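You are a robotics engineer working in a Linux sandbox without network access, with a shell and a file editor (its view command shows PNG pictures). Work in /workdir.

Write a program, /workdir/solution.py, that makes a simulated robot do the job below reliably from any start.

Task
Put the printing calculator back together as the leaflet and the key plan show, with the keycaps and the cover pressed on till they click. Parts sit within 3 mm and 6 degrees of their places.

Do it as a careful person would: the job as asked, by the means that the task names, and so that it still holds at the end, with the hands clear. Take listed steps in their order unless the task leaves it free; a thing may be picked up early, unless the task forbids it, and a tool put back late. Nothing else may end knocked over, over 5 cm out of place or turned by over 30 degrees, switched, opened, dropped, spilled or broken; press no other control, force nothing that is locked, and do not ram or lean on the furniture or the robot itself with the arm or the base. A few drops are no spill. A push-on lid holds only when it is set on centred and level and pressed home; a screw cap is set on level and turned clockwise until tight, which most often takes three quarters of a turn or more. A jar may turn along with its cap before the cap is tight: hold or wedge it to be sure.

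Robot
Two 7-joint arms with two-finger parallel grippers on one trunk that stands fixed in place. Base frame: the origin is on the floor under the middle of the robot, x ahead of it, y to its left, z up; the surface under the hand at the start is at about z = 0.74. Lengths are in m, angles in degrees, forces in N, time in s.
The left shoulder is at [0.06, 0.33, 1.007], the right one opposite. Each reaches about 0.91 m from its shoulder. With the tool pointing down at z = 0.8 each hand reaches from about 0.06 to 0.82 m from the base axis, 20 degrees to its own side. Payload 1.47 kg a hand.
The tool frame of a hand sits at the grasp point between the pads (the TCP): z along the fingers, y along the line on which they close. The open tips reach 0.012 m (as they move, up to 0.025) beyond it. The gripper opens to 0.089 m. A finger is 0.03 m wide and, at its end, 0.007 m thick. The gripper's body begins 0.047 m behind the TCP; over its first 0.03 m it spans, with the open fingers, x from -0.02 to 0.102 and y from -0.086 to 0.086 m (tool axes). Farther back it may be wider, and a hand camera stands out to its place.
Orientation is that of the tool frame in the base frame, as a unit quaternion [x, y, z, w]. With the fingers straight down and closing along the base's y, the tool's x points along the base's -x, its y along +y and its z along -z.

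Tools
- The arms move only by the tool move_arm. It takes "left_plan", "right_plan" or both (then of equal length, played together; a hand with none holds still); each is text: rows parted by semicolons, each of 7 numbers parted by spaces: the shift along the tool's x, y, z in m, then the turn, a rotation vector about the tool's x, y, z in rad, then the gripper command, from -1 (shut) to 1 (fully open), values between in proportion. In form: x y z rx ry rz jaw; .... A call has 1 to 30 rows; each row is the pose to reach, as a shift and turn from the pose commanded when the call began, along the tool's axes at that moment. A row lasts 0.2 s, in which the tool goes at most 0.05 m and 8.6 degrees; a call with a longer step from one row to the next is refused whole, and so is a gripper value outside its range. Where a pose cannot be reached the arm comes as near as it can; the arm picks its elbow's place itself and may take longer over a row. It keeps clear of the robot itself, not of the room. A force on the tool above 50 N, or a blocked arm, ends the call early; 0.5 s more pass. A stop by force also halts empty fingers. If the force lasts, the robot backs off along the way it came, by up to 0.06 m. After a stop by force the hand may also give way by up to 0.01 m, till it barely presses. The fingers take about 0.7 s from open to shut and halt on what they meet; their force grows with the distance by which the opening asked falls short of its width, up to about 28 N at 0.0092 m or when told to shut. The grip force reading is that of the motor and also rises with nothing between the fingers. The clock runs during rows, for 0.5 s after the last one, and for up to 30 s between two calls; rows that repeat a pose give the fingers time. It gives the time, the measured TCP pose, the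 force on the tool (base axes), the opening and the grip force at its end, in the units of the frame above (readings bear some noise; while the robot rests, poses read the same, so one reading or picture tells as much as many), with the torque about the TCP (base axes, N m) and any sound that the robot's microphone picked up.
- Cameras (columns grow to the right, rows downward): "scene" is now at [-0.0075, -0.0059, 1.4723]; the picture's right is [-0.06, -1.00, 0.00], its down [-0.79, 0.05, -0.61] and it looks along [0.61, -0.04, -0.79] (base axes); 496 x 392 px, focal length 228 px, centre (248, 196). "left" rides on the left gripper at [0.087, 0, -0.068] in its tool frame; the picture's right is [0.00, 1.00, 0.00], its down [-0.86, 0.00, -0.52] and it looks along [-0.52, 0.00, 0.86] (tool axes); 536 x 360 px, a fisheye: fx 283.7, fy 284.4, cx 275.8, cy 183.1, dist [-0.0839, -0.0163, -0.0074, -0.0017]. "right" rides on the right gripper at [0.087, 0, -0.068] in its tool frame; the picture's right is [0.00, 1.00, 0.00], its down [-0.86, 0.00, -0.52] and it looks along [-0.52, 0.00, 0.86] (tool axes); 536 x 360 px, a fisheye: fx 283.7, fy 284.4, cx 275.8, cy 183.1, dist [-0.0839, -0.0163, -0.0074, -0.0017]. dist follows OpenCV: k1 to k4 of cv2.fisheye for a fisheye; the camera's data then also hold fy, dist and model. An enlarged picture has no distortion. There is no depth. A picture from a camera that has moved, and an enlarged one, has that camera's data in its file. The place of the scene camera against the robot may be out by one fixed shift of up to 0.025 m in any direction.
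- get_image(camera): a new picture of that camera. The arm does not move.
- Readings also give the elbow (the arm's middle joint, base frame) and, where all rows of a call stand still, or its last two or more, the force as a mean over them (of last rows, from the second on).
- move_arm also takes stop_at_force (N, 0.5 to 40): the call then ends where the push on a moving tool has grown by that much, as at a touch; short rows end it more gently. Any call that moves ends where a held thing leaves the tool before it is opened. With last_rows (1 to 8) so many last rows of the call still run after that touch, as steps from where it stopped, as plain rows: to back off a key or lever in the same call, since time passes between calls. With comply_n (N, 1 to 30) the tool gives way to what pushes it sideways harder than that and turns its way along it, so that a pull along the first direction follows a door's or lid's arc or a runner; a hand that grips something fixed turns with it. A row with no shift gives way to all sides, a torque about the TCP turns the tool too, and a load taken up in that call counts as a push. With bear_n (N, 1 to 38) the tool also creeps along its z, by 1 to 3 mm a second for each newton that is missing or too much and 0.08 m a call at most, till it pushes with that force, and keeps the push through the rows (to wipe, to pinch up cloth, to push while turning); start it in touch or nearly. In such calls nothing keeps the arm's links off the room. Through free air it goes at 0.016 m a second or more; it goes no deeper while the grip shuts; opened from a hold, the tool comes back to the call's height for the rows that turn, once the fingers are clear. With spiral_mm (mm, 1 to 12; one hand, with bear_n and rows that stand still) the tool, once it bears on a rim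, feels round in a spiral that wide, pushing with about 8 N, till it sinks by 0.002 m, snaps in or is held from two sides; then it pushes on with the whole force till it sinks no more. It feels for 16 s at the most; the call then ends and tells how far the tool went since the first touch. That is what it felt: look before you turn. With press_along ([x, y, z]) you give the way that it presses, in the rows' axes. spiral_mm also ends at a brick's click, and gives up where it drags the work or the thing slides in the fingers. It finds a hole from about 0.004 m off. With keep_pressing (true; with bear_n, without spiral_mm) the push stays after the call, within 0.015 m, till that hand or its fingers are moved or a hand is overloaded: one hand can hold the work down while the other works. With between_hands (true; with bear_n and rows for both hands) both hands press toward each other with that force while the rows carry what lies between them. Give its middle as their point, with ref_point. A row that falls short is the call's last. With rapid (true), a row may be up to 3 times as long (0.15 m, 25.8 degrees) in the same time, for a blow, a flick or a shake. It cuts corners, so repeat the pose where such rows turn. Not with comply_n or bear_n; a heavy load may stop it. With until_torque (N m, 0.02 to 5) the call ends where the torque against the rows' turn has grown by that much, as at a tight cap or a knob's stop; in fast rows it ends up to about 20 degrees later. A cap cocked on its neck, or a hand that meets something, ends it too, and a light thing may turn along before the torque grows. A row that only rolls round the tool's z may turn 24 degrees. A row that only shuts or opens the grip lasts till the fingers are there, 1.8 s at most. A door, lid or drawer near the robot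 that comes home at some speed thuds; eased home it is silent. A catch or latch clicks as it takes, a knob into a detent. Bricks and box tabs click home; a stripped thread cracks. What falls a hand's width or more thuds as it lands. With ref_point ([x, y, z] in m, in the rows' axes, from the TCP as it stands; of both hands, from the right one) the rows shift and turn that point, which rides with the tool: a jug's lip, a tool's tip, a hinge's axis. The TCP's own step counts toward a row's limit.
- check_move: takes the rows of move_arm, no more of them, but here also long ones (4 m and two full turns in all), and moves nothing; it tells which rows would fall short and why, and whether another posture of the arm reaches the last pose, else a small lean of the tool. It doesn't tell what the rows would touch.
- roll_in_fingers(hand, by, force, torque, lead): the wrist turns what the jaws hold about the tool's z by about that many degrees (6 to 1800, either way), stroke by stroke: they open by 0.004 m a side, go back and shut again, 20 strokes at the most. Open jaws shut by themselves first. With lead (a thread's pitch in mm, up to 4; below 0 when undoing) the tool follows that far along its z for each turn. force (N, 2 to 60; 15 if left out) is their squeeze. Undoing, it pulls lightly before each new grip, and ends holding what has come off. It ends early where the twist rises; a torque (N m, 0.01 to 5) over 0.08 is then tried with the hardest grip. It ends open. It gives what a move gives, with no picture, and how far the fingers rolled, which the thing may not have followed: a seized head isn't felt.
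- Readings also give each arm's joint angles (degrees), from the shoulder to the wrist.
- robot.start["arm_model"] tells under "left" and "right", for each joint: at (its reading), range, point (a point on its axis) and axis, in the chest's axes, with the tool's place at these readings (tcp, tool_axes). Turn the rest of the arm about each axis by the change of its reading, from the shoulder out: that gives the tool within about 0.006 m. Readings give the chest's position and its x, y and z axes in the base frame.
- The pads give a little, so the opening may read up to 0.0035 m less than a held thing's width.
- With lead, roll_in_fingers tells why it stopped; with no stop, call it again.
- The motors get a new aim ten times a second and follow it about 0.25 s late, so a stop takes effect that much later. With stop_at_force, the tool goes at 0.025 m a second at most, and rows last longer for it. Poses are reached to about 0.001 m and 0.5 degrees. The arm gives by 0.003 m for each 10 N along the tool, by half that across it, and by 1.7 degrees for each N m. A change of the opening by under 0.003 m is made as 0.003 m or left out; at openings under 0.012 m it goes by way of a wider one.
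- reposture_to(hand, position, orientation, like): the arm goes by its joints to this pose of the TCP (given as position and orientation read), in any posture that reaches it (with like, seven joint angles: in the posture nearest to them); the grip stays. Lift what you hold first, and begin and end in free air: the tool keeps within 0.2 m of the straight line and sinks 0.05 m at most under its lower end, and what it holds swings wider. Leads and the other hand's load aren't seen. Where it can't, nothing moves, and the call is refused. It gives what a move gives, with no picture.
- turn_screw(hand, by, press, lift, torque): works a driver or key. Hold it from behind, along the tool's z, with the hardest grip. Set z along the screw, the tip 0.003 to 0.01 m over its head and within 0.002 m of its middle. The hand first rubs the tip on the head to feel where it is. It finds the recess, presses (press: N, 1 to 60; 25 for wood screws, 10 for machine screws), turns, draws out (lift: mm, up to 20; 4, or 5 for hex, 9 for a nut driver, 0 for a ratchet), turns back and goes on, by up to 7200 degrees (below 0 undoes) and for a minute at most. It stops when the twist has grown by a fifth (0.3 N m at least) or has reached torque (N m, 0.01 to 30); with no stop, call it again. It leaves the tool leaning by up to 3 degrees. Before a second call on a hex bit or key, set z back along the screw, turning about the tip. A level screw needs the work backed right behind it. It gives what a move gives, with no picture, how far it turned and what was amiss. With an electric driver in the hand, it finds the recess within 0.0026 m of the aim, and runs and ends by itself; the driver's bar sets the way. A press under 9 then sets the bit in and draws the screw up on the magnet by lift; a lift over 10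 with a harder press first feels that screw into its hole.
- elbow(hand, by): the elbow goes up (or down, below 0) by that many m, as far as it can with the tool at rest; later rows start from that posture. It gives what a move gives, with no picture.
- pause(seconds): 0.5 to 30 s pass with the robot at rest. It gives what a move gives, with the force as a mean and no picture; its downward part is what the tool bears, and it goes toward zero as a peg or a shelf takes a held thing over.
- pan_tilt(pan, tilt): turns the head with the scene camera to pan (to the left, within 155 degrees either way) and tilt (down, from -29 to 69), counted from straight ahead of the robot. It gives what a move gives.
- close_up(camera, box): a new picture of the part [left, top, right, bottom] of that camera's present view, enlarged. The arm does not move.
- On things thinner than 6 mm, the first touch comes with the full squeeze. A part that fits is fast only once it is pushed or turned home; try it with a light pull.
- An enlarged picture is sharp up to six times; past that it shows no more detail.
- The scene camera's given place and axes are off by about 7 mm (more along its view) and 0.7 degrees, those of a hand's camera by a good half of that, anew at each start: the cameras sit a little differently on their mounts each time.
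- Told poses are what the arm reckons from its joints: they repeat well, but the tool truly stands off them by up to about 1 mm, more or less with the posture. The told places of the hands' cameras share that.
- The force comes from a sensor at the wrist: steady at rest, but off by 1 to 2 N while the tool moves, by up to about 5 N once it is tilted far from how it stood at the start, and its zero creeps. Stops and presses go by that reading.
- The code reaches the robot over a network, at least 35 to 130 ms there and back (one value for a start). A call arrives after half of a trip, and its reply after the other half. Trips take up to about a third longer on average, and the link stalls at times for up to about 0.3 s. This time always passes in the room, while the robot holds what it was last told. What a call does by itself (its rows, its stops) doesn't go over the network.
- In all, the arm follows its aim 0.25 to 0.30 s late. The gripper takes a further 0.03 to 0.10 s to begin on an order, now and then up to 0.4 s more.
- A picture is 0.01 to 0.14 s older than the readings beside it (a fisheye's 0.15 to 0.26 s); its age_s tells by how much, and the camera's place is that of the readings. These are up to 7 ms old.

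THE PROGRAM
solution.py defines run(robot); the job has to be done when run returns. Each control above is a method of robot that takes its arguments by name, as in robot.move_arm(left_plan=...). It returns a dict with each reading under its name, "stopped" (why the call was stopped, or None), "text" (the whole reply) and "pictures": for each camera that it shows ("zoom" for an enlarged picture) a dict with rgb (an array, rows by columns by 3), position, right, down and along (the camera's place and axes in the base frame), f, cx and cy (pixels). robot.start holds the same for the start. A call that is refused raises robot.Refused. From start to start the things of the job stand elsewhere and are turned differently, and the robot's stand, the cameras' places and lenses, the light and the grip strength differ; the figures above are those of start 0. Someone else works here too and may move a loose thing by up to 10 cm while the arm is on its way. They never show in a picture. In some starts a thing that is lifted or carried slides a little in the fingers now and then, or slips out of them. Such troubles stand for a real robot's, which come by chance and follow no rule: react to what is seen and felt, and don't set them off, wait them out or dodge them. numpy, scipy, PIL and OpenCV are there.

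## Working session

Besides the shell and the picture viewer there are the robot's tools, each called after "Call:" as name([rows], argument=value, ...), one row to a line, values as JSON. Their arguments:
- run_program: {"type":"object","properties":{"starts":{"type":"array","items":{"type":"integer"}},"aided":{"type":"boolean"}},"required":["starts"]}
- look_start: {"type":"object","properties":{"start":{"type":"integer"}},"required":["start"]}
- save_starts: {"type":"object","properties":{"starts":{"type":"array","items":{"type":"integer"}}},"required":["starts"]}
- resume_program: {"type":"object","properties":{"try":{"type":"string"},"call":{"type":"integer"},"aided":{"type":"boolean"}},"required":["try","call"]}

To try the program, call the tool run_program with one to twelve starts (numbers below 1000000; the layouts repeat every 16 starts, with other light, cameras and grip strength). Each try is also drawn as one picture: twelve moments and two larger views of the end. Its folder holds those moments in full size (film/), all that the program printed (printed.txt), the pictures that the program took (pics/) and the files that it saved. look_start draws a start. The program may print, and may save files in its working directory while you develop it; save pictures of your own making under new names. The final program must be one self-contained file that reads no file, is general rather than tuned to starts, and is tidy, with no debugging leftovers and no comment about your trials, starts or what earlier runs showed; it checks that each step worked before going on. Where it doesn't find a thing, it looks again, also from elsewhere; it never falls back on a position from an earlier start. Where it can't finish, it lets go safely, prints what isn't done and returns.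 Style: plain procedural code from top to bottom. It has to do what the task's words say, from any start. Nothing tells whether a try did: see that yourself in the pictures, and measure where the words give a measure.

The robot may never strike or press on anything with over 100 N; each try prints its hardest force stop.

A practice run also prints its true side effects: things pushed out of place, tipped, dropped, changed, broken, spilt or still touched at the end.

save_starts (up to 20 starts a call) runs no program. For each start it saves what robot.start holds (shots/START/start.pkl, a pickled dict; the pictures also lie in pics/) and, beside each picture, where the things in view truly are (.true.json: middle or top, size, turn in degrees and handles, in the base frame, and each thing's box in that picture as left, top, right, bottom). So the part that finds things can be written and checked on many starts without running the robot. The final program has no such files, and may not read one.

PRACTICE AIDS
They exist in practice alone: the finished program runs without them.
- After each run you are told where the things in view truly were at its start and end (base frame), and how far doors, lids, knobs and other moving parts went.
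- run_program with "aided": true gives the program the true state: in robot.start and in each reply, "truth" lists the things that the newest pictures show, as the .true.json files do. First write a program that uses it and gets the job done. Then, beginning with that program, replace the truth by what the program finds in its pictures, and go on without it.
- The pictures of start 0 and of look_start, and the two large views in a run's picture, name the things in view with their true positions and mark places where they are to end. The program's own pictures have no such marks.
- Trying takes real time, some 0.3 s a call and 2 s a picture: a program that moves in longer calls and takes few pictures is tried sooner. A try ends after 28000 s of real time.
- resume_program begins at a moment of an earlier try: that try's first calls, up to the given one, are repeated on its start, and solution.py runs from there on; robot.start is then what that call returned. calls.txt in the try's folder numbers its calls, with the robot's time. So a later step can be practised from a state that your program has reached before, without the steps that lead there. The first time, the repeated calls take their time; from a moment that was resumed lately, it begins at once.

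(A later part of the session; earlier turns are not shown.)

```bash
cd /workdir && cat src/e_see.py src/f_room.py src/g_plan.py
```

```text
# ---------------------------------------------------------------- finding things in pictures

PALETTE = {"wood": (145, 100, 56), "white": (205, 185, 145), "grey": (112, 118, 105), "slate": (65, 68, 64),
           "black": (38, 35, 29), "purple": (85, 42, 85), "red": (190, 75, 32), "blue": (42, 70, 118)}


def tones(rgb):
    r, g, b = np.moveaxis(np.log(np.asarray(rgb, np.float32) + 8), -1, 0)
    return np.stack([g / 0.3, (b - r) / 0.17, (g - (r + b) / 2) / 0.15], -1)


def colour_maps(image):
    """For each colour of the palette, how much each pixel shows it, with the table's wood as the white balance."""
    lit = image[::3, ::3][image[::3, ::3, 0] > 25]
    if not len(lit):
        return {name: np.zeros(image.shape[:2], np.float32) for name in PALETTE}
    warmth = tones(lit)[:, 1]
    wood = np.median(lit[warmth < np.percentile(warmth, 15) + 0.7], axis=0)
    seen = tones(image * (WOOD / wood))
    likeness = {name: (1 + ((seen - tones(rgb)) ** 2).sum(-1) / 4) ** -3 for name, rgb in PALETTE.items()}
    total = sum(likeness.values())
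    return {name: value / total for name, value in likeness.items()}


def shows(view, picture, points):
    """The values of a map of the view at these points; 0 outside it."""
    spots = pixels(view, points)
    return sample(picture, spots) * ((spots > 0) & (spots < picture.shape[::-1])).all(-1)


def spot(view, name, places, level=TABLE, most=1):
    """The likeliest poses, with their scores, of a thing of this kind lying near one of the places (x, y)."""
    kind = kind_of(name)
    x, y, z = kind.size / 2
    centres = np.c_[places, np.full(len(places), level + z)]
    if name != "rest":
        centres = centres[shows(view, view.colours["wood"], centres) < 0.8]
    if not len(centres):
        return []
    looks = [(sum(view.colours[colour] for colour in colours.split()), points) for colours, points in kind.looks]
    yaws = np.arange(0, kind.period, min(7.5, 200 * kind.grain / norm(kind.size[:2])))
    scores = np.ones((len(yaws), len(centres)))
    for score, yaw in zip(scores, yaws):
        for picture, points in looks:
            score *= 0.05 + shows(view, picture, centres[:, None] + apply(turn("z", yaw), points)).mean(1)
        if z:
            around = [apply(turn("z", yaw), rim(x + 2 * kind.grain, y + 2 * kind.grain, at)) for at in (-z, z)]
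            score *= 0.05 + shows(view, view.colours["wood"], centres[:, None, None] + around).max(1).mean(1)
    found = []
    while len(found) < most and scores.max() > 0.1:
        i, j = np.unravel_index(scores.argmax(), scores.shape)
        found.append((scores[i, j], shift(*centres[j]) @ turn("z", yaws[i])))
        scores[:, norm(centres - centres[j], axis=1) < max(1.9 * y, x)] = 0
    return found


def places_near(centre, radius, grain):
    steps = np.arange(-radius, radius + 0.1, grain)
    return grid(centre[0] + steps, centre[1] + steps, 0)[:, :2]


def hidden(eye, points, blocks):
    """Which points lie behind one of the blocks, each given as its pose and its corners."""
    behind = np.zeros(len(points), bool)
    for pose, corners in blocks:
        start, end = apply(inv(pose), points), apply(inv(pose), eye)
        low, high = (corners.min(0) - 0.6 - start) / (end - start), (corners.max(0) + 0.6 - start) / (end - start)
        enter, leave = np.minimum(low, high).max(1), np.maximum(low, high).min(1)
        behind |= (enter < leave) & (enter > 0) & (enter < 1)
    return behind


def outline(view, pose, shape):
    """Points along the outline of a shape as the view shows it, and the outward directions in the picture."""
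    spots = pixels(view, shape.points, pose)
    order = np.arange(len(spots)) if shape.flat else cv2.convexHull(spots.astype(np.float32), returnPoints=False).ravel()
    order = np.r_[order, order[0]]
    sides = np.diff(spots[order], axis=0)
    lengths = norm(sides, axis=1) + 1e-9
    run = np.r_[0, np.cumsum(lengths)]
    at = np.arange(2, run[-1], max(4, run[-1] / 400))
    side = np.searchsorted(run, at) - 1
    part = ((at - run[side]) / lengths[side])[:, None]
    points = shape.points[order[side]] * (1 - part) + shape.points[order[side + 1]] * part
    return points, np.c_[sides[side, 1], -sides[side, 0]] / lengths[side, None]


def find_edges(view, pose, shapes, reach, blocks):
    """For points on the shapes' outlines, the strongest fitting edge within reach in the picture."""
    found = []
    for shape in shapes:
        points, outward = outline(view, pose, shape)
        spots = pixels(view, points, pose)
        scale = view.f / np.maximum(apply(inv(view.pose) @ pose, points)[:, 2], 10)
        span = np.maximum(reach * scale, 2.5)[:, None]
        keep = ((spots > span) & (spots < view.image.shape[1::-1] - span)).all(1)
        keep[keep] = ~hidden(view.pose[:3, 3], apply(pose, points[keep]), blocks)
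        if not keep.any():
            continue
        points, outward, spots, scale, span = points[keep], outward[keep], spots[keep], scale[keep], span[keep]
        across = np.linspace(-1, 1, int(np.clip(4 * span.max(), 11, 161)) | 1)
        offsets = span * across
        profile = sample(view.image, spots[:, None] + offsets[..., None] * outward[:, None])
        slope = np.gradient(profile, axis=1) / (span[..., None] * (across[1] - across[0]))
        strength = norm(slope, axis=2) if shape.step is None else -slope @ unit(shape.step)
        best = (strength * (1 - 0.4 * across ** 2)).argmax(1)[:, None]
        peak = np.take_along_axis(strength, best, 1)
        share = np.clip(strength - 0.6 * peak, 0, None) * (abs(offsets - np.take_along_axis(offsets, best, 1)) < 2) + 1e-9
        at = spots + outward * ((share * offsets).sum(1) / share.sum(1))[:, None]
        clear = (peak[:, 0] > 2) & (best[:, 0] > 0) & (best[:, 0] < len(across) - 1)
        found.append((points, at, outward, shape.weight * clear * np.clip(peak[:, 0] / 12, 0.2, 1), scale))
    return [np.concatenate(column) for column in zip(*found)]


def fit(view, pose, shapes, sigma, reaches=(3, 1.5, 0.8, 0.5), blocks=(), prior=None):
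    """Refines a pose till the shapes' outlines lie on the picture's edges; also gives the share of them that does.

    sigma tells how far the pose may be off the prior, along and about its own axes.
    """
    prior = pose if prior is None else prior
    trust = np.array(sigma, float) ** -2
    for reach in reaches:
        found = find_edges(view, pose, shapes, reach, blocks)
        if not found or (found[3] > 0).sum() < 8:
            return pose, 0.0
        points, at, outward, weight, scale = found
        for round_ in range(5):
            miss = ((pixels(view, points, pose) - at) * outward).sum(1)
            moved = [((pixels(view, points, pose @ twist(step)) - at) * outward).sum(1) for step in np.eye(6) * 0.01]
            slope = (np.stack(moved, 1) - miss[:, None]) / 0.01
            noise = np.maximum(reach * scale * (0.5 if round_ < 2 else 0.2), 0.7)
            count = weight / (1 + (miss / noise) ** 2) ** 2 / noise ** 2 / 10
            pull = slope.T @ (count * miss) + trust * untwist(inv(prior) @ pose)
            pose = pose @ twist(-np.linalg.solve(slope.T @ (count[:, None] * slope) + np.diag(trust), pull))
    if DEBUG: DEBUG.append((view, pose, points, at, miss, weight, slope.T @ (count[:, None] * slope)))  # DBG
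    return pose, np.mean((weight > 0) & (abs(miss) < np.maximum(1.2, 0.3 * scale)))


def legend_picture(key):
    ink = np.zeros((280, 280), np.uint8)
    shapes = legend_outlines(key) + [RED_BAR.points[[0, 2, 6, 4]]]
    cv2.fillPoly(ink, [np.round(points[:, :2] * 20 + 139.5).astype(np.int32) for points in shapes], 255)
    return cv2.GaussianBlur(cv2.resize(ink, (56, 56), interpolation=cv2.INTER_AREA).astype(np.float32), (0, 0), 1)


LEGEND_PICTURES = {key: legend_picture(key) for key in LEGENDS}


def read_key(view, pose):
    """The likeness, the legend and the pose, turned so that the legend is upright, of the cap at this pose."""
    steps = np.arange(-7.375, 7.5, 0.25)
    label = np.stack(np.broadcast_arrays(steps, steps[:, None], 7.7), -1)
    readings = []
    for yaw in (0, 90, 180, 270):
        ink = -sample(view.image, pixels(view, label, pose @ turn("z", yaw)))[..., 1]
        readings += [(cv2.matchTemplate(ink, picture, cv2.TM_CCOEFF_NORMED).max(), key, yaw)
                     for key, picture in LEGEND_PICTURES.items()]
    likeness, key, yaw = max(readings)
    if DEBUG: DEBUG.append(sorted(readings)[-2:])  # DBG
    return likeness, key, pose @ turn("z", yaw)


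def fit_calculator(job, view, pose, sigma, reaches, blocks=()):
    """Fits the calculator, with the caps that are on it by now."""
    shapes = CALCULATOR_EDGES + ([] if "cover" in job.fitted else [BAY])
    for key, (x, y) in STEMS.items():
        shapes += [edge(apply(SEATS[key], shape.points), shape.step, 0.3, shape.flat) for shape in edges_of(key)] \
            if key in job.fitted else [edge(STEM + (x, y, 0), LIGHTER)]
    own = [(pose @ inv(job.calculator) @ at, corners) for at, corners in calculator_blocks(job)]
    return fit(view, pose, shapes, sigma, reaches, own + list(blocks))


def find_calculator(job, view, places):
    """The calculator's pose, if the view shows it standing near one of the places."""
    best, best_share = None, 0.6
    for _, guess in spot(view, "calculator", places):
        for start in sorted(places_near((0, 0), 20, 10), key=norm):
            pose, share = fit_calculator(job, view, guess @ shift(*start), (10, 10, 10, 0.7, 0.7, 3), (7, 4, 2, 1, 0.6))
            if share > best_share:
                best, best_share = pose, share
            if share > 0.8:
                break
    P("   calculator found", best_share)  # DBG
    return best


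# ---------------------------------------------------------------- room for the gripper

BOARD_HEIGHT, BOARD_SLOPE = 280.0, 0.6
GRIPPER_BODY = [block(-26, 26, -54, 54, -85, -47), block(26, 106, -17, 17, -100, -58), block(-58, 50, -54, 54, -250, -85)]


def finger_blocks(gap):
    tip, face = tip_length(gap), gap / 2
    finger = [block(-13, 13, face, face + 8, tip - 3, tip), block(-16, 16, face, face + 8, tip - 42, tip - 3),
              block(-8.5, 8.5, face + 8, face + 15, tip - 42, tip - 8),
              block(-10, 10, face, face + 35, tip - 62, tip - 46), block(-10, 10, face, face + 53, tip - 80, tip - 62)]
    return finger + [corners * (1, -1, 1) for corners in finger]


def lattice(corners, step):
    sides = [np.linspace(low, high, int((high - low) / step) + 2) for low, high in zip(corners.min(0), corners.max(0))]
    return np.array(list(product(*sides)))


@cache
def gripper_points(gap):
    return np.vstack([lattice(corners, 5 if corners[:, 2].max() > 0 else 12) for corners in finger_blocks(gap)]
                     + [lattice(corners, 30) for corners in GRIPPER_BODY])


def calculator_blocks(job):
    return ([(job.calculator, corners) for corners in CALCULATOR_BLOCKS]
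            + [(job.calculator @ SEATS[name], box(kind_of(name).size)) for name in job.fitted])


def rest_blocks(job):
    return [] if job.rest is None else [(job.rest, corners) for corners in REST_BLOCKS]


def obstacles(job, but=None):
    loose = [(pose, box(kind_of(name).size)) for name, pose in job.loose.items() if name != but]
    return calculator_blocks(job) + rest_blocks(job) + loose


def distances(points, blocks):
    """How far each point is from the nearest of the blocks, each given as its pose and its corners."""
    nearest = np.full(len(points), np.inf)
    for pose, corners in blocks:
        local = (points - pose[:3, 3]) @ pose[:3, :3]
        outside = np.maximum(np.maximum(corners.min(0) - local, local - corners.max(0)), 0)
        nearest = np.minimum(nearest, (outside ** 2).sum(1))
    return np.sqrt(nearest)


def board_distances(job, points):
    """How far each point is from the leaflet and the key plan, which lean back."""
    height = points[:, 2] - TABLE
    feet = points - np.outer(height, (BOARD_SLOPE, 0, 1))
    return np.where(height < BOARD_HEIGHT, sample(job.map.to_boards, pixels(job.map, feet)), np.inf)


def room(job, tool, gap, blocks):
    """The gripper's least distance from the table, the boards and the blocks."""
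    points = apply(tool, gripper_points(gap))
    low = points[points[:, 2] < TABLE + 90]
    return min(points[:, 2].min() - TABLE, board_distances(job, points).min() - 5, distances(low, blocks).min(initial=99))


# ---------------------------------------------------------------- going from place to place

def drawn_in(job, hand, pose):
    """The pose, drawn toward the shoulder as far as the arm's reach and the boards demand."""
    step = shift(*unit((job.shoulder[hand] - pose[:3, 3])[:2]) * 4)
    for _ in range(40):
        clear = job.map is None or board_distances(job, apply(pose, gripper_points(FULL_GAP))).min() > 15
        if clear and wrist(job, hand, pose)[0] < MOST_STRETCH:
            break
        pose = step @ pose
    return pose


def way_up(job, hand, pose):
    poses = [pose]
    while poses[-1][2, 3] < TRAVEL_HEIGHT - 1:
        poses.append(drawn_in(job, hand, shift(z=min(30, TRAVEL_HEIGHT - poses[-1][2, 3])) @ poses[-1]))
    return poses


def travel(job, hand, goal, gap=None):
    """Takes the tool over everything on the table to the goal, turning the way its last joint allows."""
    up, down = way_up(job, hand, job.aim[hand]), way_up(job, hand, goal)[::-1]
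    a, b = up[-1], down[0]
    joint = job.reading[hand + "_joint angles"][6] * SIDE[hand]
    spin_a = joint + (wrist(job, hand, a)[1] - joint + 180) % 360 - 180
    spin_b = wrist(job, hand, b)[1]
    count = int(max(apart(a, b)[0] / 38, (abs(spin_b - spin_a) + apart(a, b)[0] / 8) / 7)) + 1
    across = [tool_at(job, hand, (a + t * (b - a))[:3, 3], (a + t * (b - a))[:3, 2], spin_a + t * (spin_b - spin_a))
              for t in np.arange(1, count) / count]
    return follow(job, hand, up[1:] + [drawn_in(job, hand, pose) for pose in across] + down + [goal], gap)


def park(job, hand):
    """Takes the hand out of the way of the other one and of the scene camera."""
    place = np.array([230, 580 * SIDE[hand], TABLE + 270])
    if norm(job.aim[hand][:3, 3] - place) > 10:
        spin = np.clip(job.reading[hand + "_joint angles"][6] * SIDE[hand], -90, 90)
        travel(job, hand, tool_at(job, hand, place, DOWN, spin))


def go(job, hand, goal, gap=None):
    park(job, OTHER[hand])
    return travel(job, hand, goal, gap)


# ---------------------------------------------------------------- choosing grips

OPENING, HOVER = 8, 45.0
PITCHES = (0, 10, -10, 20, -20, 30, -30, 40, -40, 50, -50)


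def tool_on(yaw, pitch, gap, spare):
    """The tool pose whose fingers end level with the origin, pitched about the line on which they close.

    The lower corner of pitched pads lies spare mm beyond the origin.
    """
    pose = turn("z", yaw) @ turn("y", 180 + pitch)
    side = np.sign(-pitch)
    corner = apply(pose, (13 * side, 0, tip_length(gap) - 3))
    return shift(*np.r_[unit(pose[:2, 0]) * side * spare, 3] - corner) @ pose


@cache
def grips_of(name):
    """The ways to hold a part: the tool's pose in the part's frame, the width between the pads, and a cost."""
    kind, grips = kind_of(name), []
    for (yaw, width, depth, along), flip, pitch in product(kind.holds, (0, 180), PITCHES):
        run = abs(apply(turn("z", yaw), kind.size)[0])
        pose = turn("z", yaw) @ shift(along, 0, kind.size[2] / 2 - depth) @ tool_on(flip, pitch, width, min(13, run / 4))
        grips.append(SimpleNamespace(pose=pose, width=width, cost=abs(along) / 15 + abs(depth - kind.holds[0][2]) / 4))
    return grips


def strain(job, hand, tool):
    """How awkward a pose is for this arm; infinite where it, or the hover above it, is out of reach."""
    if not (reaches(job, hand, tool) and reaches(job, hand, shift(z=HOVER) @ tool)):
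        return np.inf
    stretch, spin = wrist(job, hand, tool)
    lean = np.degrees(np.arccos(min(-tool[2, 2], 1)))
    across = max(-SIDE[hand] * tool[1, 3], 0)
    return lean / 10 + 4 * max(-tool[2, 0], 0) + (spin / 130) ** 2 + max(stretch - 610, 0) / 30 + (across / 150) ** 2


def cramp(job, tool, gap, blocks):
    """How tight it is round the gripper; infinite where it would touch something."""
    space = room(job, tool, gap, blocks)
    return np.inf if space < 0.7 else max(4 - space, 0)


def alike(name, pose):
    """The poses in which the part lies just as it does in this one."""
    rolls = (0, 15, -15) if kind_of(name).round else (0,)
    turns = (0,) if name in STEMS else range(0, 360, kind_of(name).period)
    return [pose @ turn("z", yaw) @ turn("x", roll) for yaw in turns for roll in rolls]


def release_pose(job, name):
    return job.calculator @ shift(z=kind_of(name).free) @ SEATS[name]


def plan(job, name, start, goal, blocks):
    """The easiest way to carry a part from the start to the goal; None if there is none."""
    ways = []
    for hand, grip in product(HANDS, grips_of(name)):
        starts, goals = ([(strain(job, hand, pose @ grip.pose), pose) for pose in alike(name, end)] for end in (start, goal))
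        ways += [SimpleNamespace(cost=grip.cost + a + b, hand=hand, grip=grip, start=here, goal=there)
                 for (a, here), (b, there) in product(starts, goals) if a + b < np.inf]
    best = SimpleNamespace(cost=np.inf)
    for way in sorted(ways, key=lambda way: way.cost):
        for pose in (way.start, way.goal):
            if way.cost < best.cost:
                way.cost += cramp(job, pose @ way.grip.pose, way.grip.width + OPENING, blocks)
        best = min(best, way, key=lambda way: way.cost)
    return best if best.cost < np.inf else None
```

```bash
cd /workdir && cat src/h_survey.py src/i_look.py src/j_hands.py src/k_run.py dev/dbg.py
```

```text
# ---------------------------------------------------------------- the table as the scene camera shows it

MAP_LOW, MAP_HIGH, FARTHEST = (220, -680), (1040, 620), 950


def distance_map(mask):
    return cv2.distanceTransform((~mask).astype(np.uint8), cv2.DIST_L2, 5)


def grown(mask, by):
    return distance_map(mask) <= by


def shrunk(mask, by):
    return distance_map(~mask) > by


def covered(view, blocks):
    """The pixels that the blocks cover."""
    mask = np.zeros(view.image.shape[:2], np.uint8)
    for pose, corners in blocks:
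        cv2.fillConvexPoly(mask, cv2.convexHull(pixels(view, corners, pose).astype(np.int32)), 1)
    return mask > 0


def places_in(view, mask, name):
    kind = kind_of(name)
    axes = [np.arange(low, high, kind.grain) for low, high in zip(MAP_LOW, MAP_HIGH)]
    centres = np.stack(np.meshgrid(*axes, TABLE + kind.size[2] / 2), -1).reshape(-1, 3)
    return centres[shows(view, mask.astype(np.float32), centres) > 0.5, :2]


def picture_table(job, pan=0):
    for hand in HANDS:
        park(job, hand)
    job.robot.pan_tilt(pan=pan, tilt=52)
    job.lens["scene"] = job.robot.get_image(camera="scene")["pictures"]["scene"]
    return [close_up(job, "scene", block(x0, x1, y, y + 440, TABLE, TABLE + 50))
            for x0, x1 in ((240, 580), (580, 1020)) for y in (-670, -250, 170)]


def map_table(job, tiles):
    """Notes where the table, the calculator, the boards and the rest are; tells whether the calculator shows."""
    top = top_view(tiles, MAP_LOW, MAP_HIGH, TABLE, 1.0)
    top.colours = colour_maps(top.image)
    wood = (top.colours["wood"] > 0.5) & top.seen
    bare = top.ground[shrunk(wood, 12)]
    table = grown(covered(top, [(np.eye(4), np.vstack([bare, bare * (0, 1, 1) + (MAP_HIGH[0], 0, 0)]))]), 12)
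    top.to_edge = distance_map(~table)
    solid = table & ~wood
    pose = find_calculator(job, top, places_in(top, grown(cv2.blur(top.colours["blue"], (9, 9)) > 0.6, 120), "calculator"))
    if pose is None:
        return False
    job.calculator = pose
    solid &= ~grown(covered(top, calculator_blocks(job)), 3)
    core = grown(shrunk(table & ~grown(shrunk(~solid, 7), 7), 48), 48)
    boards = shrunk(core, 25) | grown(core, 25) & solid & (top.colours["slate"] < 0.3)
    top.to_boards = distance_map(boards)
    top.islands = solid & ~boards & (top.to_edge > 8) & (top.ground[..., 0] < FARTHEST)
    green = top.image[..., 1]
    shade = np.clip((cv2.medianBlur(green.astype(np.uint8), 15) / (green + 1) - 1.03) / 0.1, 0, 1)
    shade *= cv2.medianBlur(wood.astype(np.uint8), 21) * (top.to_edge > 25)
    top.colours["shade"] = cv2.GaussianBlur(shade.astype(np.float32), (0, 0), 1.5)
    busy = cv2.GaussianBlur(top.colours["shade"], (0, 0), 35)
    found = spot(top, "rest", places_in(top, busy > 0.5 * busy.max(), "rest"))
    job.rest = found[0][1] if found and found[0][0] > 0.2 else None
    job.map = top
    return True


def leads_in(view, mask, names):
    """Where loose parts of these kinds seem to lie within the mask: a list of kinds and poses."""
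    leads = []
    for name in names:
        for score, pose in spot(view, name, places_in(view, mask, name), most=14 if name == "cap" else 1):
            if score > 0.45:
                leads.append((name, pose))
                mask = mask & ~covered(view, [(pose, box(kind_of(name).size + 4))])
    return leads


# ---------------------------------------------------------------- looking with the hand cameras

def own_fingers(job, hand):
    return [(tool_pose(job, hand), corners) for corners in finger_blocks(finger_gap(job, hand))]


def lookout(job, hand, target, distance, lean, spin):
    """The tool pose from which the hand's camera has the target in its middle; None if the arm can't get there."""
    outward = unit(np.r_[(target - job.shoulder[hand])[:2], 0])
    tool = shift(*target)
    for _ in range(3):
        tool = tool_at(job, hand, tool[:3, 3], DOWN + lean * outward, spin)
        tool = shift(*target - apply(tool @ job.seat[hand], (0, 0, distance))) @ tool
    clear = job.map is None or room(job, tool, FULL_GAP, obstacles(job)) > 15
    return tool if clear and reaches(job, hand, tool) else None


def calculator_view(job, hand):
    view = close_up(job, hand, apply(job.calculator, block(-110, 110, -145, 145, 30, 30)))
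    view.colours = colour_maps(view.image)
    return view


def calibrate(job, hand):
    """Works out how the hand's camera sits on its mount from views of the calculator; tells whether they agree."""
    target = apply(job.calculator, (0, -25, 35))
    tools = [lookout(job, hand, target, 250, lean, spin) for spin in range(-120, 121, 30) for lean in (0.15, 0.55, 1.0)]
    tools = [tool for tool in tools if tool is not None]
    chosen = [0] if tools else []
    while 0 < len(chosen) < min(5, len(tools)):
        chosen.append(np.argmax([min(apart(tool, tools[i])[1] for i in chosen) for tool in tools]))
    sightings = []
    for i in sorted(chosen):
        if go(job, hand, tools[i], FULL_GAP):
            view = calculator_view(job, hand)
            pose = find_calculator(job, view, places_near(job.calculator[:2, 3], 50, 5))
            if pose is not None:
                job.calculator = pose
                sightings.append((view.told, inv(view.pose) @ pose))
    if len(sightings) < 3:
        return False

    def misfits(guess):
        standing = on_table(*guess[6:9]) @ shift(z=guess[9])
        seen = [untwist(inv(standing) @ told @ twist(guess[:6]) @ pose) / (0.6, 0.6, 0.6, 0.2, 0.2, 0.15)
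                for told, pose in sightings]
        return np.r_[np.ravel(seen), guess[:6] / (5, 5, 9, 0.5, 0.5, 0.5), guess[9] / 0.2]

    solution = least_squares(misfits, np.r_[np.zeros(6), job.calculator[:2, 3], heading(job.calculator), 0])
    P("calibrated", hand, len(tools), len(sightings), solution.x, abs(solution.fun).max(), solution.fun[:-7].reshape(-1, 6).std(0))  # DBG
    if abs(solution.fun).max() > 6:
        return False
    job.mount[hand], job.calculator = twist(solution.x[:6]), on_table(*solution.x[6:9])
    return True


def calibrate_scene(job):
    """Shifts the scene camera's place till it shows the calculator where the hands have found it."""
    picture_table(job)
    view = calculator_view(job, "scene")
    seen = find_calculator(job, view, places_near(job.calculator[:2, 3], 60, 5))
    if seen is None or apart(seen, job.calculator)[1] > 3:
        return False
    job.mount["scene"] = inv(view.told) @ job.calculator @ inv(seen) @ view.pose
    P("scene mount", six(job.mount["scene"]))  # DBG
    return True


def locate(job, hand, name, guess, within):
    """Looks for a loose part of this kind near the guess; gives its own name and its pose, or None."""
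    kind = kind_of(name)
    span = norm(kind.size[:2]) / 2 + within + 12
    view = close_up(job, hand, block(-span, span, -span, span, 0, 0) + guess[:3, 3])
    view.colours = colour_maps(view.image)
    blocks = own_fingers(job, hand) + calculator_blocks(job)
    raised = distances(apply(guess, lattice(box(kind.size), 6)), rest_blocks(job)).min() < 6
    height, tilt = (8, 12) if raised else (0.7, 0.3)
    sigma = (8, 8, height, 0.01 if kind.round else tilt, tilt, 10)
    found = spot(view, name, places_near(guess[:2, 3], within, kind.grain))
    if not found or found[0][0] < 0.4:
        P("   not spotted", name, found)  # DBG
        return None
    pose, share = fit(view, found[0][1], kind.edges, sigma, (3 * kind.grain, 1.5 * kind.grain, 1.5, 0.8, 0.5), blocks)
    likeness = 1.0
    if kind is KINDS["cap"]:
        likeness, name, pose = read_key(view, pose)
    P("   located", name, "score %.2f share %.2f likeness %.2f" % (found[0][0], share, likeness), six(pose), "off", (pose - guess)[:3, 3], raised)  # DBG
    snap("locate " + name)  # DBG
    return (name, pose) if share > 0.45 and likeness > 0.85 else None


def look_down_on(job, point):
    """Brings a hand's camera over the point, unless one is there already; gives that hand, or None."""
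    hands = sorted(HANDS, key=lambda hand: norm((point - job.shoulder[hand])[:2]))
    for hand in hands:
        camera = job.aim[hand] @ job.seat[hand]
        aside = apply(inv(camera), point)
        if norm((camera[:3, 3] - point)[:2]) < 90 and 170 < aside[2] < 260 and norm(aside[:2]) < 80:
            return hand
    for lean, hand in product((0.55, 0.8, 1.1, 0.25), hands):
        tool = lookout(job, hand, point, 215, lean, 0)
        if tool is not None and go(job, hand, tool, FULL_GAP):
            return hand
    return None


def inspect(job, name, guess):
    hand = look_down_on(job, guess[:3, 3])
    found = hand and locate(job, hand, name, guess, 14)
    if found and found[0] not in job.fitted:
        job.loose[found[0]] = found[1]


def missing_kinds(job):
    missing = [name for name in SEATS if name not in job.fitted and name not in job.loose]
    return [name for name in ("cover", "roll", "cartridge", "platen") if name in missing] + ["cap"] * any(
        name in STEMS for name in missing)


def survey(job):
    """Brings the map and the places of the loose parts up to date; tells whether the calculator was found."""
    if not any(map_table(job, picture_table(job, pan)) for pan in (0, 15, -15)):
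        return False
    known, job.loose = job.loose, {}
    leads = []
    for name, pose in leads_in(job.map, job.map.islands, missing_kinds(job)):
        same = [other for other in known if kind_of(other) is kind_of(name) and norm((known[other] - pose)[:2, 3]) < 7
                and (name == "cap" or abs((heading(known[other]) - heading(pose) + 90) % 180 - 90) < 15)]
        if same:
            job.loose[same[0]] = known.pop(same[0])
        else:
            leads.append((name, pose))
    leads += known.items()
    P("survey: kept", list(job.loose), "leads", [(n, p[:2, 3].round()) for n, p in leads])  # DBG
    here = np.array([300, -600])
    while leads:
        name, pose = leads.pop(np.argmin([norm(pose[:2, 3] - here) + 500 * (pose[1, 3] > 0) for _, pose in leads]))
        here = pose[:2, 3]
        inspect(job, name, pose)
    return True


# ---------------------------------------------------------------- picking up and letting go

def holds_on(job, way):
    return -4.5 < finger_gap(job, way.hand) - way.grip.width < 3


def lower(job, hand, tool, force, pace=2.0):
    """Lowers the tool to this pose unless it touches something; gives the height by which it stays above it."""
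    follow(job, hand, [tool], pace=pace, stop_at_force=force)
    return tool_pose(job, hand)[2, 3] - tool[2, 3]


def let_go(job, way, rise=HOVER):
    follow(job, way.hand, [], way.grip.width + OPENING)
    follow(job, way.hand, [shift(z=rise) @ job.aim[way.hand]], pace=15)


def pick(job, name, way):
    """Takes the part in the planned way and notes where it sits in the fingers; tells whether it is held."""
    hand, grip = way.hand, way.grip
    if not go(job, hand, shift(z=HOVER) @ way.start @ grip.pose, grip.width + OPENING):
        return False
    found = locate(job, hand, name, job.loose.pop(name), 8)
    if not found:
        return False
    job.loose[found[0]] = found[1]
    start = min(alike(name, found[1]), key=lambda pose: apart(pose, way.start)[1])
    if found[0] != name or room(job, start @ grip.pose, grip.width + OPENING, obstacles(job, but=name)) < 0:
        return False
    tool = start @ grip.pose
    follow(job, hand, [shift(z=kind_of(name).size[2] + 5) @ tool], pace=20)
    short = lower(job, hand, tool, 6, pace=5)
    tell(job, hand, "   down short %.1f" % short)  # DBG
    if short < 2:
        follow(job, hand, [], 0)
        way.held = inv(tool_pose(job, hand)) @ start
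        tell(job, hand, "   shut")  # DBG
        if holds_on(job, way):
            del job.loose[name]
            follow(job, hand, [shift(z=HOVER) @ tool], pace=15)
            return holds_on(job, way)
    let_go(job, way)
    return False


def measure_held(job, name, way):
    """Notes how the part sits in the fingers now; tells whether it shows there."""
    tool, kind = tool_pose(job, way.hand), kind_of(name)
    view = close_up(job, way.hand, apply(tool @ way.held, box(kind.size + 16)))
    fingers = own_fingers(job, way.hand)
    axes = abs(way.held[:3, :3].T)
    sigma = np.r_[axes @ (3, 1, 3), axes @ (1.5, 8, 1.5)] * (1, 1, 1, 0.001 if kind.round else 1, 1, 1)
    pose, share = fit(view, tool @ way.held, edges_of(name), sigma, (2.5, 1.5, 0.8, 0.5, 0.3), fingers)
    P("   held", name, "share %.2f" % share, "change", six(inv(way.held) @ inv(tool) @ pose))  # DBG
    snap("held " + name)  # DBG
    if share < 0.4:
        return False
    way.held = inv(tool) @ pose
    return True


def measure_calculator(job, hand, blocks=()):
    """Refines the calculator's pose from where the hand is; tells whether it stands where it was."""
    view = close_up(job, hand, apply(job.calculator, block(-80, 80, -120, 58, 30, 45)))
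    pose, share = fit_calculator(job, view, job.calculator, (3, 3, 2, 0.3, 0.3, 1), (4, 2, 1, 0.6, 0.4),
                                 own_fingers(job, hand) + list(blocks))
    P("   calc share %.2f" % share, "change", six(inv(job.calculator) @ pose))  # DBG
    snap("calc")  # DBG
    if share > 0.5:
        job.calculator = pose
    return share > 0.5


# ---------------------------------------------------------------- putting a part on the calculator

TRIALS = np.vstack([(0, 0, 0), disc(0.9, count=6), disc(1.8, count=10)])


def put_on(job, name, way):
    """Sets the held part into its seat and lets go; tells whether it went in."""
    hand, kind = way.hand, kind_of(name)
    seat = inv(job.calculator) @ shift(z=-kind.free) @ way.goal

    def tool_for(height, aside=(0, 0, 0)):
        return job.calculator @ shift(*aside) @ shift(z=height) @ seat @ inv(way.held)

    go(job, hand, tool_for(kind.rim + 24))
    for height in (kind.rim + 5, kind.rim + 2.5):
        if not (holds_on(job, way) and measure_held(job, name, way)):
            return False
        if not measure_calculator(job, hand, [(tool_pose(job, hand) @ way.held, box(kind.size))]):
            return False
        follow(job, hand, [tool_for(height)], pace=4, stop_at_force=6)
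        tell(job, hand, "   above")  # DBG
    for aside in TRIALS:
        follow(job, hand, [tool_for(kind.rim + 2.5, aside)], pace=10)
        tell(job, hand, "   from")  # DBG
        short = lower(job, hand, tool_for(kind.free, aside), 6)
        tell(job, hand, "   trial %s short %.1f" % (aside, short))  # DBG
        if not holds_on(job, way):
            return False
        if short < 2.5:
            let_go(job, way, 20)
            return True
        follow(job, hand, [shift(z=3) @ job.aim[hand]], pace=10)
    return False


def press(job, name):
    """Presses on the part with the shut fingertips till it clicks; tells whether it did."""
    top = job.calculator @ SEATS[name] @ shift(z=kind_of(name).size[2] / 2)
    blocks = obstacles(job)
    tools = [(hand, top @ tool_on(yaw, pitch, 0, 0)) for hand in HANDS for yaw in range(0, 360, 90) for pitch in PITCHES[:7]]
    costs = [strain(job, hand, tool) + cramp(job, tool, 0, blocks) + sum(apart(tool, job.aim[hand])) / 60 for hand, tool in tools]
    if min(costs) == np.inf:
        return False
    hand, tool = tools[np.argmin(costs)]
    above = shift(z=kind_of(name).rim + 6) @ tool
    if apart(above, job.aim[hand])[1] < 15:
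        follow(job, hand, [], 0)
        follow(job, hand, [above], pace=15)
    else:
        go(job, hand, above, 0)
    for force in (24, 32, 40):
        short = lower(job, hand, shift(z=-30) @ tool, force) - 30
        clicked = "snap" in job.heard or "click" in job.heard
        tell(job, hand, "   press %d at %.1f" % (force, short))  # DBG
        follow(job, hand, [shift(z=4) @ tool], pace=10)
        if clicked:
            break
    follow(job, hand, [shift(z=HOVER) @ tool], 40, pace=20)
    return clicked


def sits_right(job, name, hand):
    """Whether the hand's camera shows the part in its seat."""
    if not measure_calculator(job, hand, [(job.calculator @ SEATS[name], box(kind_of(name).size))]):
        return False
    seat = job.calculator @ SEATS[name]
    view = close_up(job, hand, apply(seat, box(kind_of(name).size + 16)))
    sigma = (1, 1, 3, 0.01 if kind_of(name).round else 2, 2, 2)
    pose, share = fit(view, seat, edges_of(name), sigma, (3, 1.5, 0.8, 0.5), own_fingers(job, hand) + calculator_blocks(job))
    P("   seated", name, "share %.2f" % share, six(inv(seat) @ pose))  # DBG
    snap("seated " + name)  # DBG
    distance, angle = apart(seat, pose)
    return share > 0.4 and distance < 2 and angle < 4


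# ---------------------------------------------------------------- the job

def begin(robot):
    job = SimpleNamespace(robot=robot, reading=robot.start, heard="", gap={}, aim={}, shoulder={}, seat={},
                          mount={camera: np.eye(4) for camera in HANDS + ("scene",)}, lens=dict(robot.start["pictures"]),
                          map=None, calculator=np.eye(4), rest=None, loose={}, fitted=[])
    for hand in HANDS:
        job.gap[hand] = FULL_GAP
        job.aim[hand] = tool_pose(job, hand)
        job.seat[hand] = inv(job.aim[hand]) @ camera_pose(job.lens[hand])
        job.shoulder[hand] = (np.array(robot.start["chest position"]) + robot.start["arm_model"][hand]["point"][0]) * 1000
    return job


def get_ready(job):
    for pan in (0, 15, -15):
        if map_table(job, picture_table(job, pan)) and all(calibrate(job, hand) for hand in HANDS) and calibrate_scene(job):
            return survey(job)
    return False


def run(robot):
    job = begin(robot)
    get_ready(job)
    P("loose", {n: p[:3, 3].round(1).tolist() + [round(heading(p))] for n, p in job.loose.items()})  # DBG
    save(job)  # DBG
    for name in SEATS:
        P("=====", name, job.reading["time"])  # DBG
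        if name not in job.loose:
            continue
        way = plan(job, name, job.loose[name], release_pose(job, name), obstacles(job, but=name))
        if way is None:
            P("NO PLAN")  # DBG
            continue
        P("   plan", way.hand, "cost %.1f" % way.cost, six(way.grip.pose), wrist(job, way.hand, way.start @ way.grip.pose), wrist(job, way.hand, way.goal @ way.grip.pose))  # DBG
        if not pick(job, name, way):
            P("PICK FAILED")  # DBG
            continue
        if not put_on(job, name, way):
            P("PUT FAILED")  # DBG
            break
        if kind_of(name).clicks:
            P("   clicked", press(job, name))  # DBG
        else:
            follow(job, way.hand, [shift(z=25) @ job.aim[way.hand]], FULL_GAP)
        P("   sits", sits_right(job, name, min(HANDS, key=lambda hand: abs(job.aim[hand][1, 3]))))  # DBG
        job.fitted.append(name)
    for hand in HANDS:
        park(job, hand)
import pickle as _pk, time as _tm, os as _os, copy as _cp
np.set_printoptions(precision=2, suppress=True, linewidth=200, legacy='1.25')
DEBUG = [None]
_N = [0]
def P(*a):
    with open('out.txt', 'a') as f: print(*a, file=f)
def six(T): return np.round(untwist(T), 2)
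def tell(job, h, tag=''):
    r = job.reading
    P(tag, h[0], 't', r['time'], 'err', np.round((tool_pose(job, h) - job.aim[h])[:3, 3], 2), '%.2f' % apart(tool_pose(job, h), job.aim[h])[1], 'F', r[h + '_contact_force'], 'gap', r[h + '_finger_gap'], 'STOP' if r['stopped'] else '', 'REACH' if 'out of reach' in r['text'] else '', job.heard)
def snap(tag):
    fits = [d for d in DEBUG[1:] if len(d) == 7]
    del DEBUG[1:]
    if not fits: return
    view, pose, points, at, miss, weight, H = fits[-1]
    im = np.clip(255 * (view.image / 255) ** 0.7, 0, 255).astype(np.uint8).copy()
    for a, e, w in zip(pixels(view, points, pose), miss, weight):
        cv2.circle(im, tuple((a * 16 - 8).astype(int)), 12, (0, 255, 0) if abs(e) < 1.2 and w > 0 else (255, 0, 0) if w > 0 else (0, 120, 255), -1, 16, 4)
    _N[0] += 1
    cv2.imwrite('f%03d_%s.jpg' % (_N[0], tag.replace(' ', '_').replace('.', 'dot')), im[..., ::-1], [cv2.IMWRITE_JPEG_QUALITY, 88])
def save(job):
    j = _cp.copy(job); j.robot = None; j.lens = {}; j.reading = {k: v for k, v in job.reading.items() if k != 'pictures'}
    j.map = SimpleNamespace(pose=job.map.pose, f=job.map.f, centre=job.map.centre, to_boards=job.map.to_boards.astype(np.float16), to_edge=job.map.to_edge.astype(np.float16))
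    _pk.dump(j, open('job.pkl', 'wb'))
```

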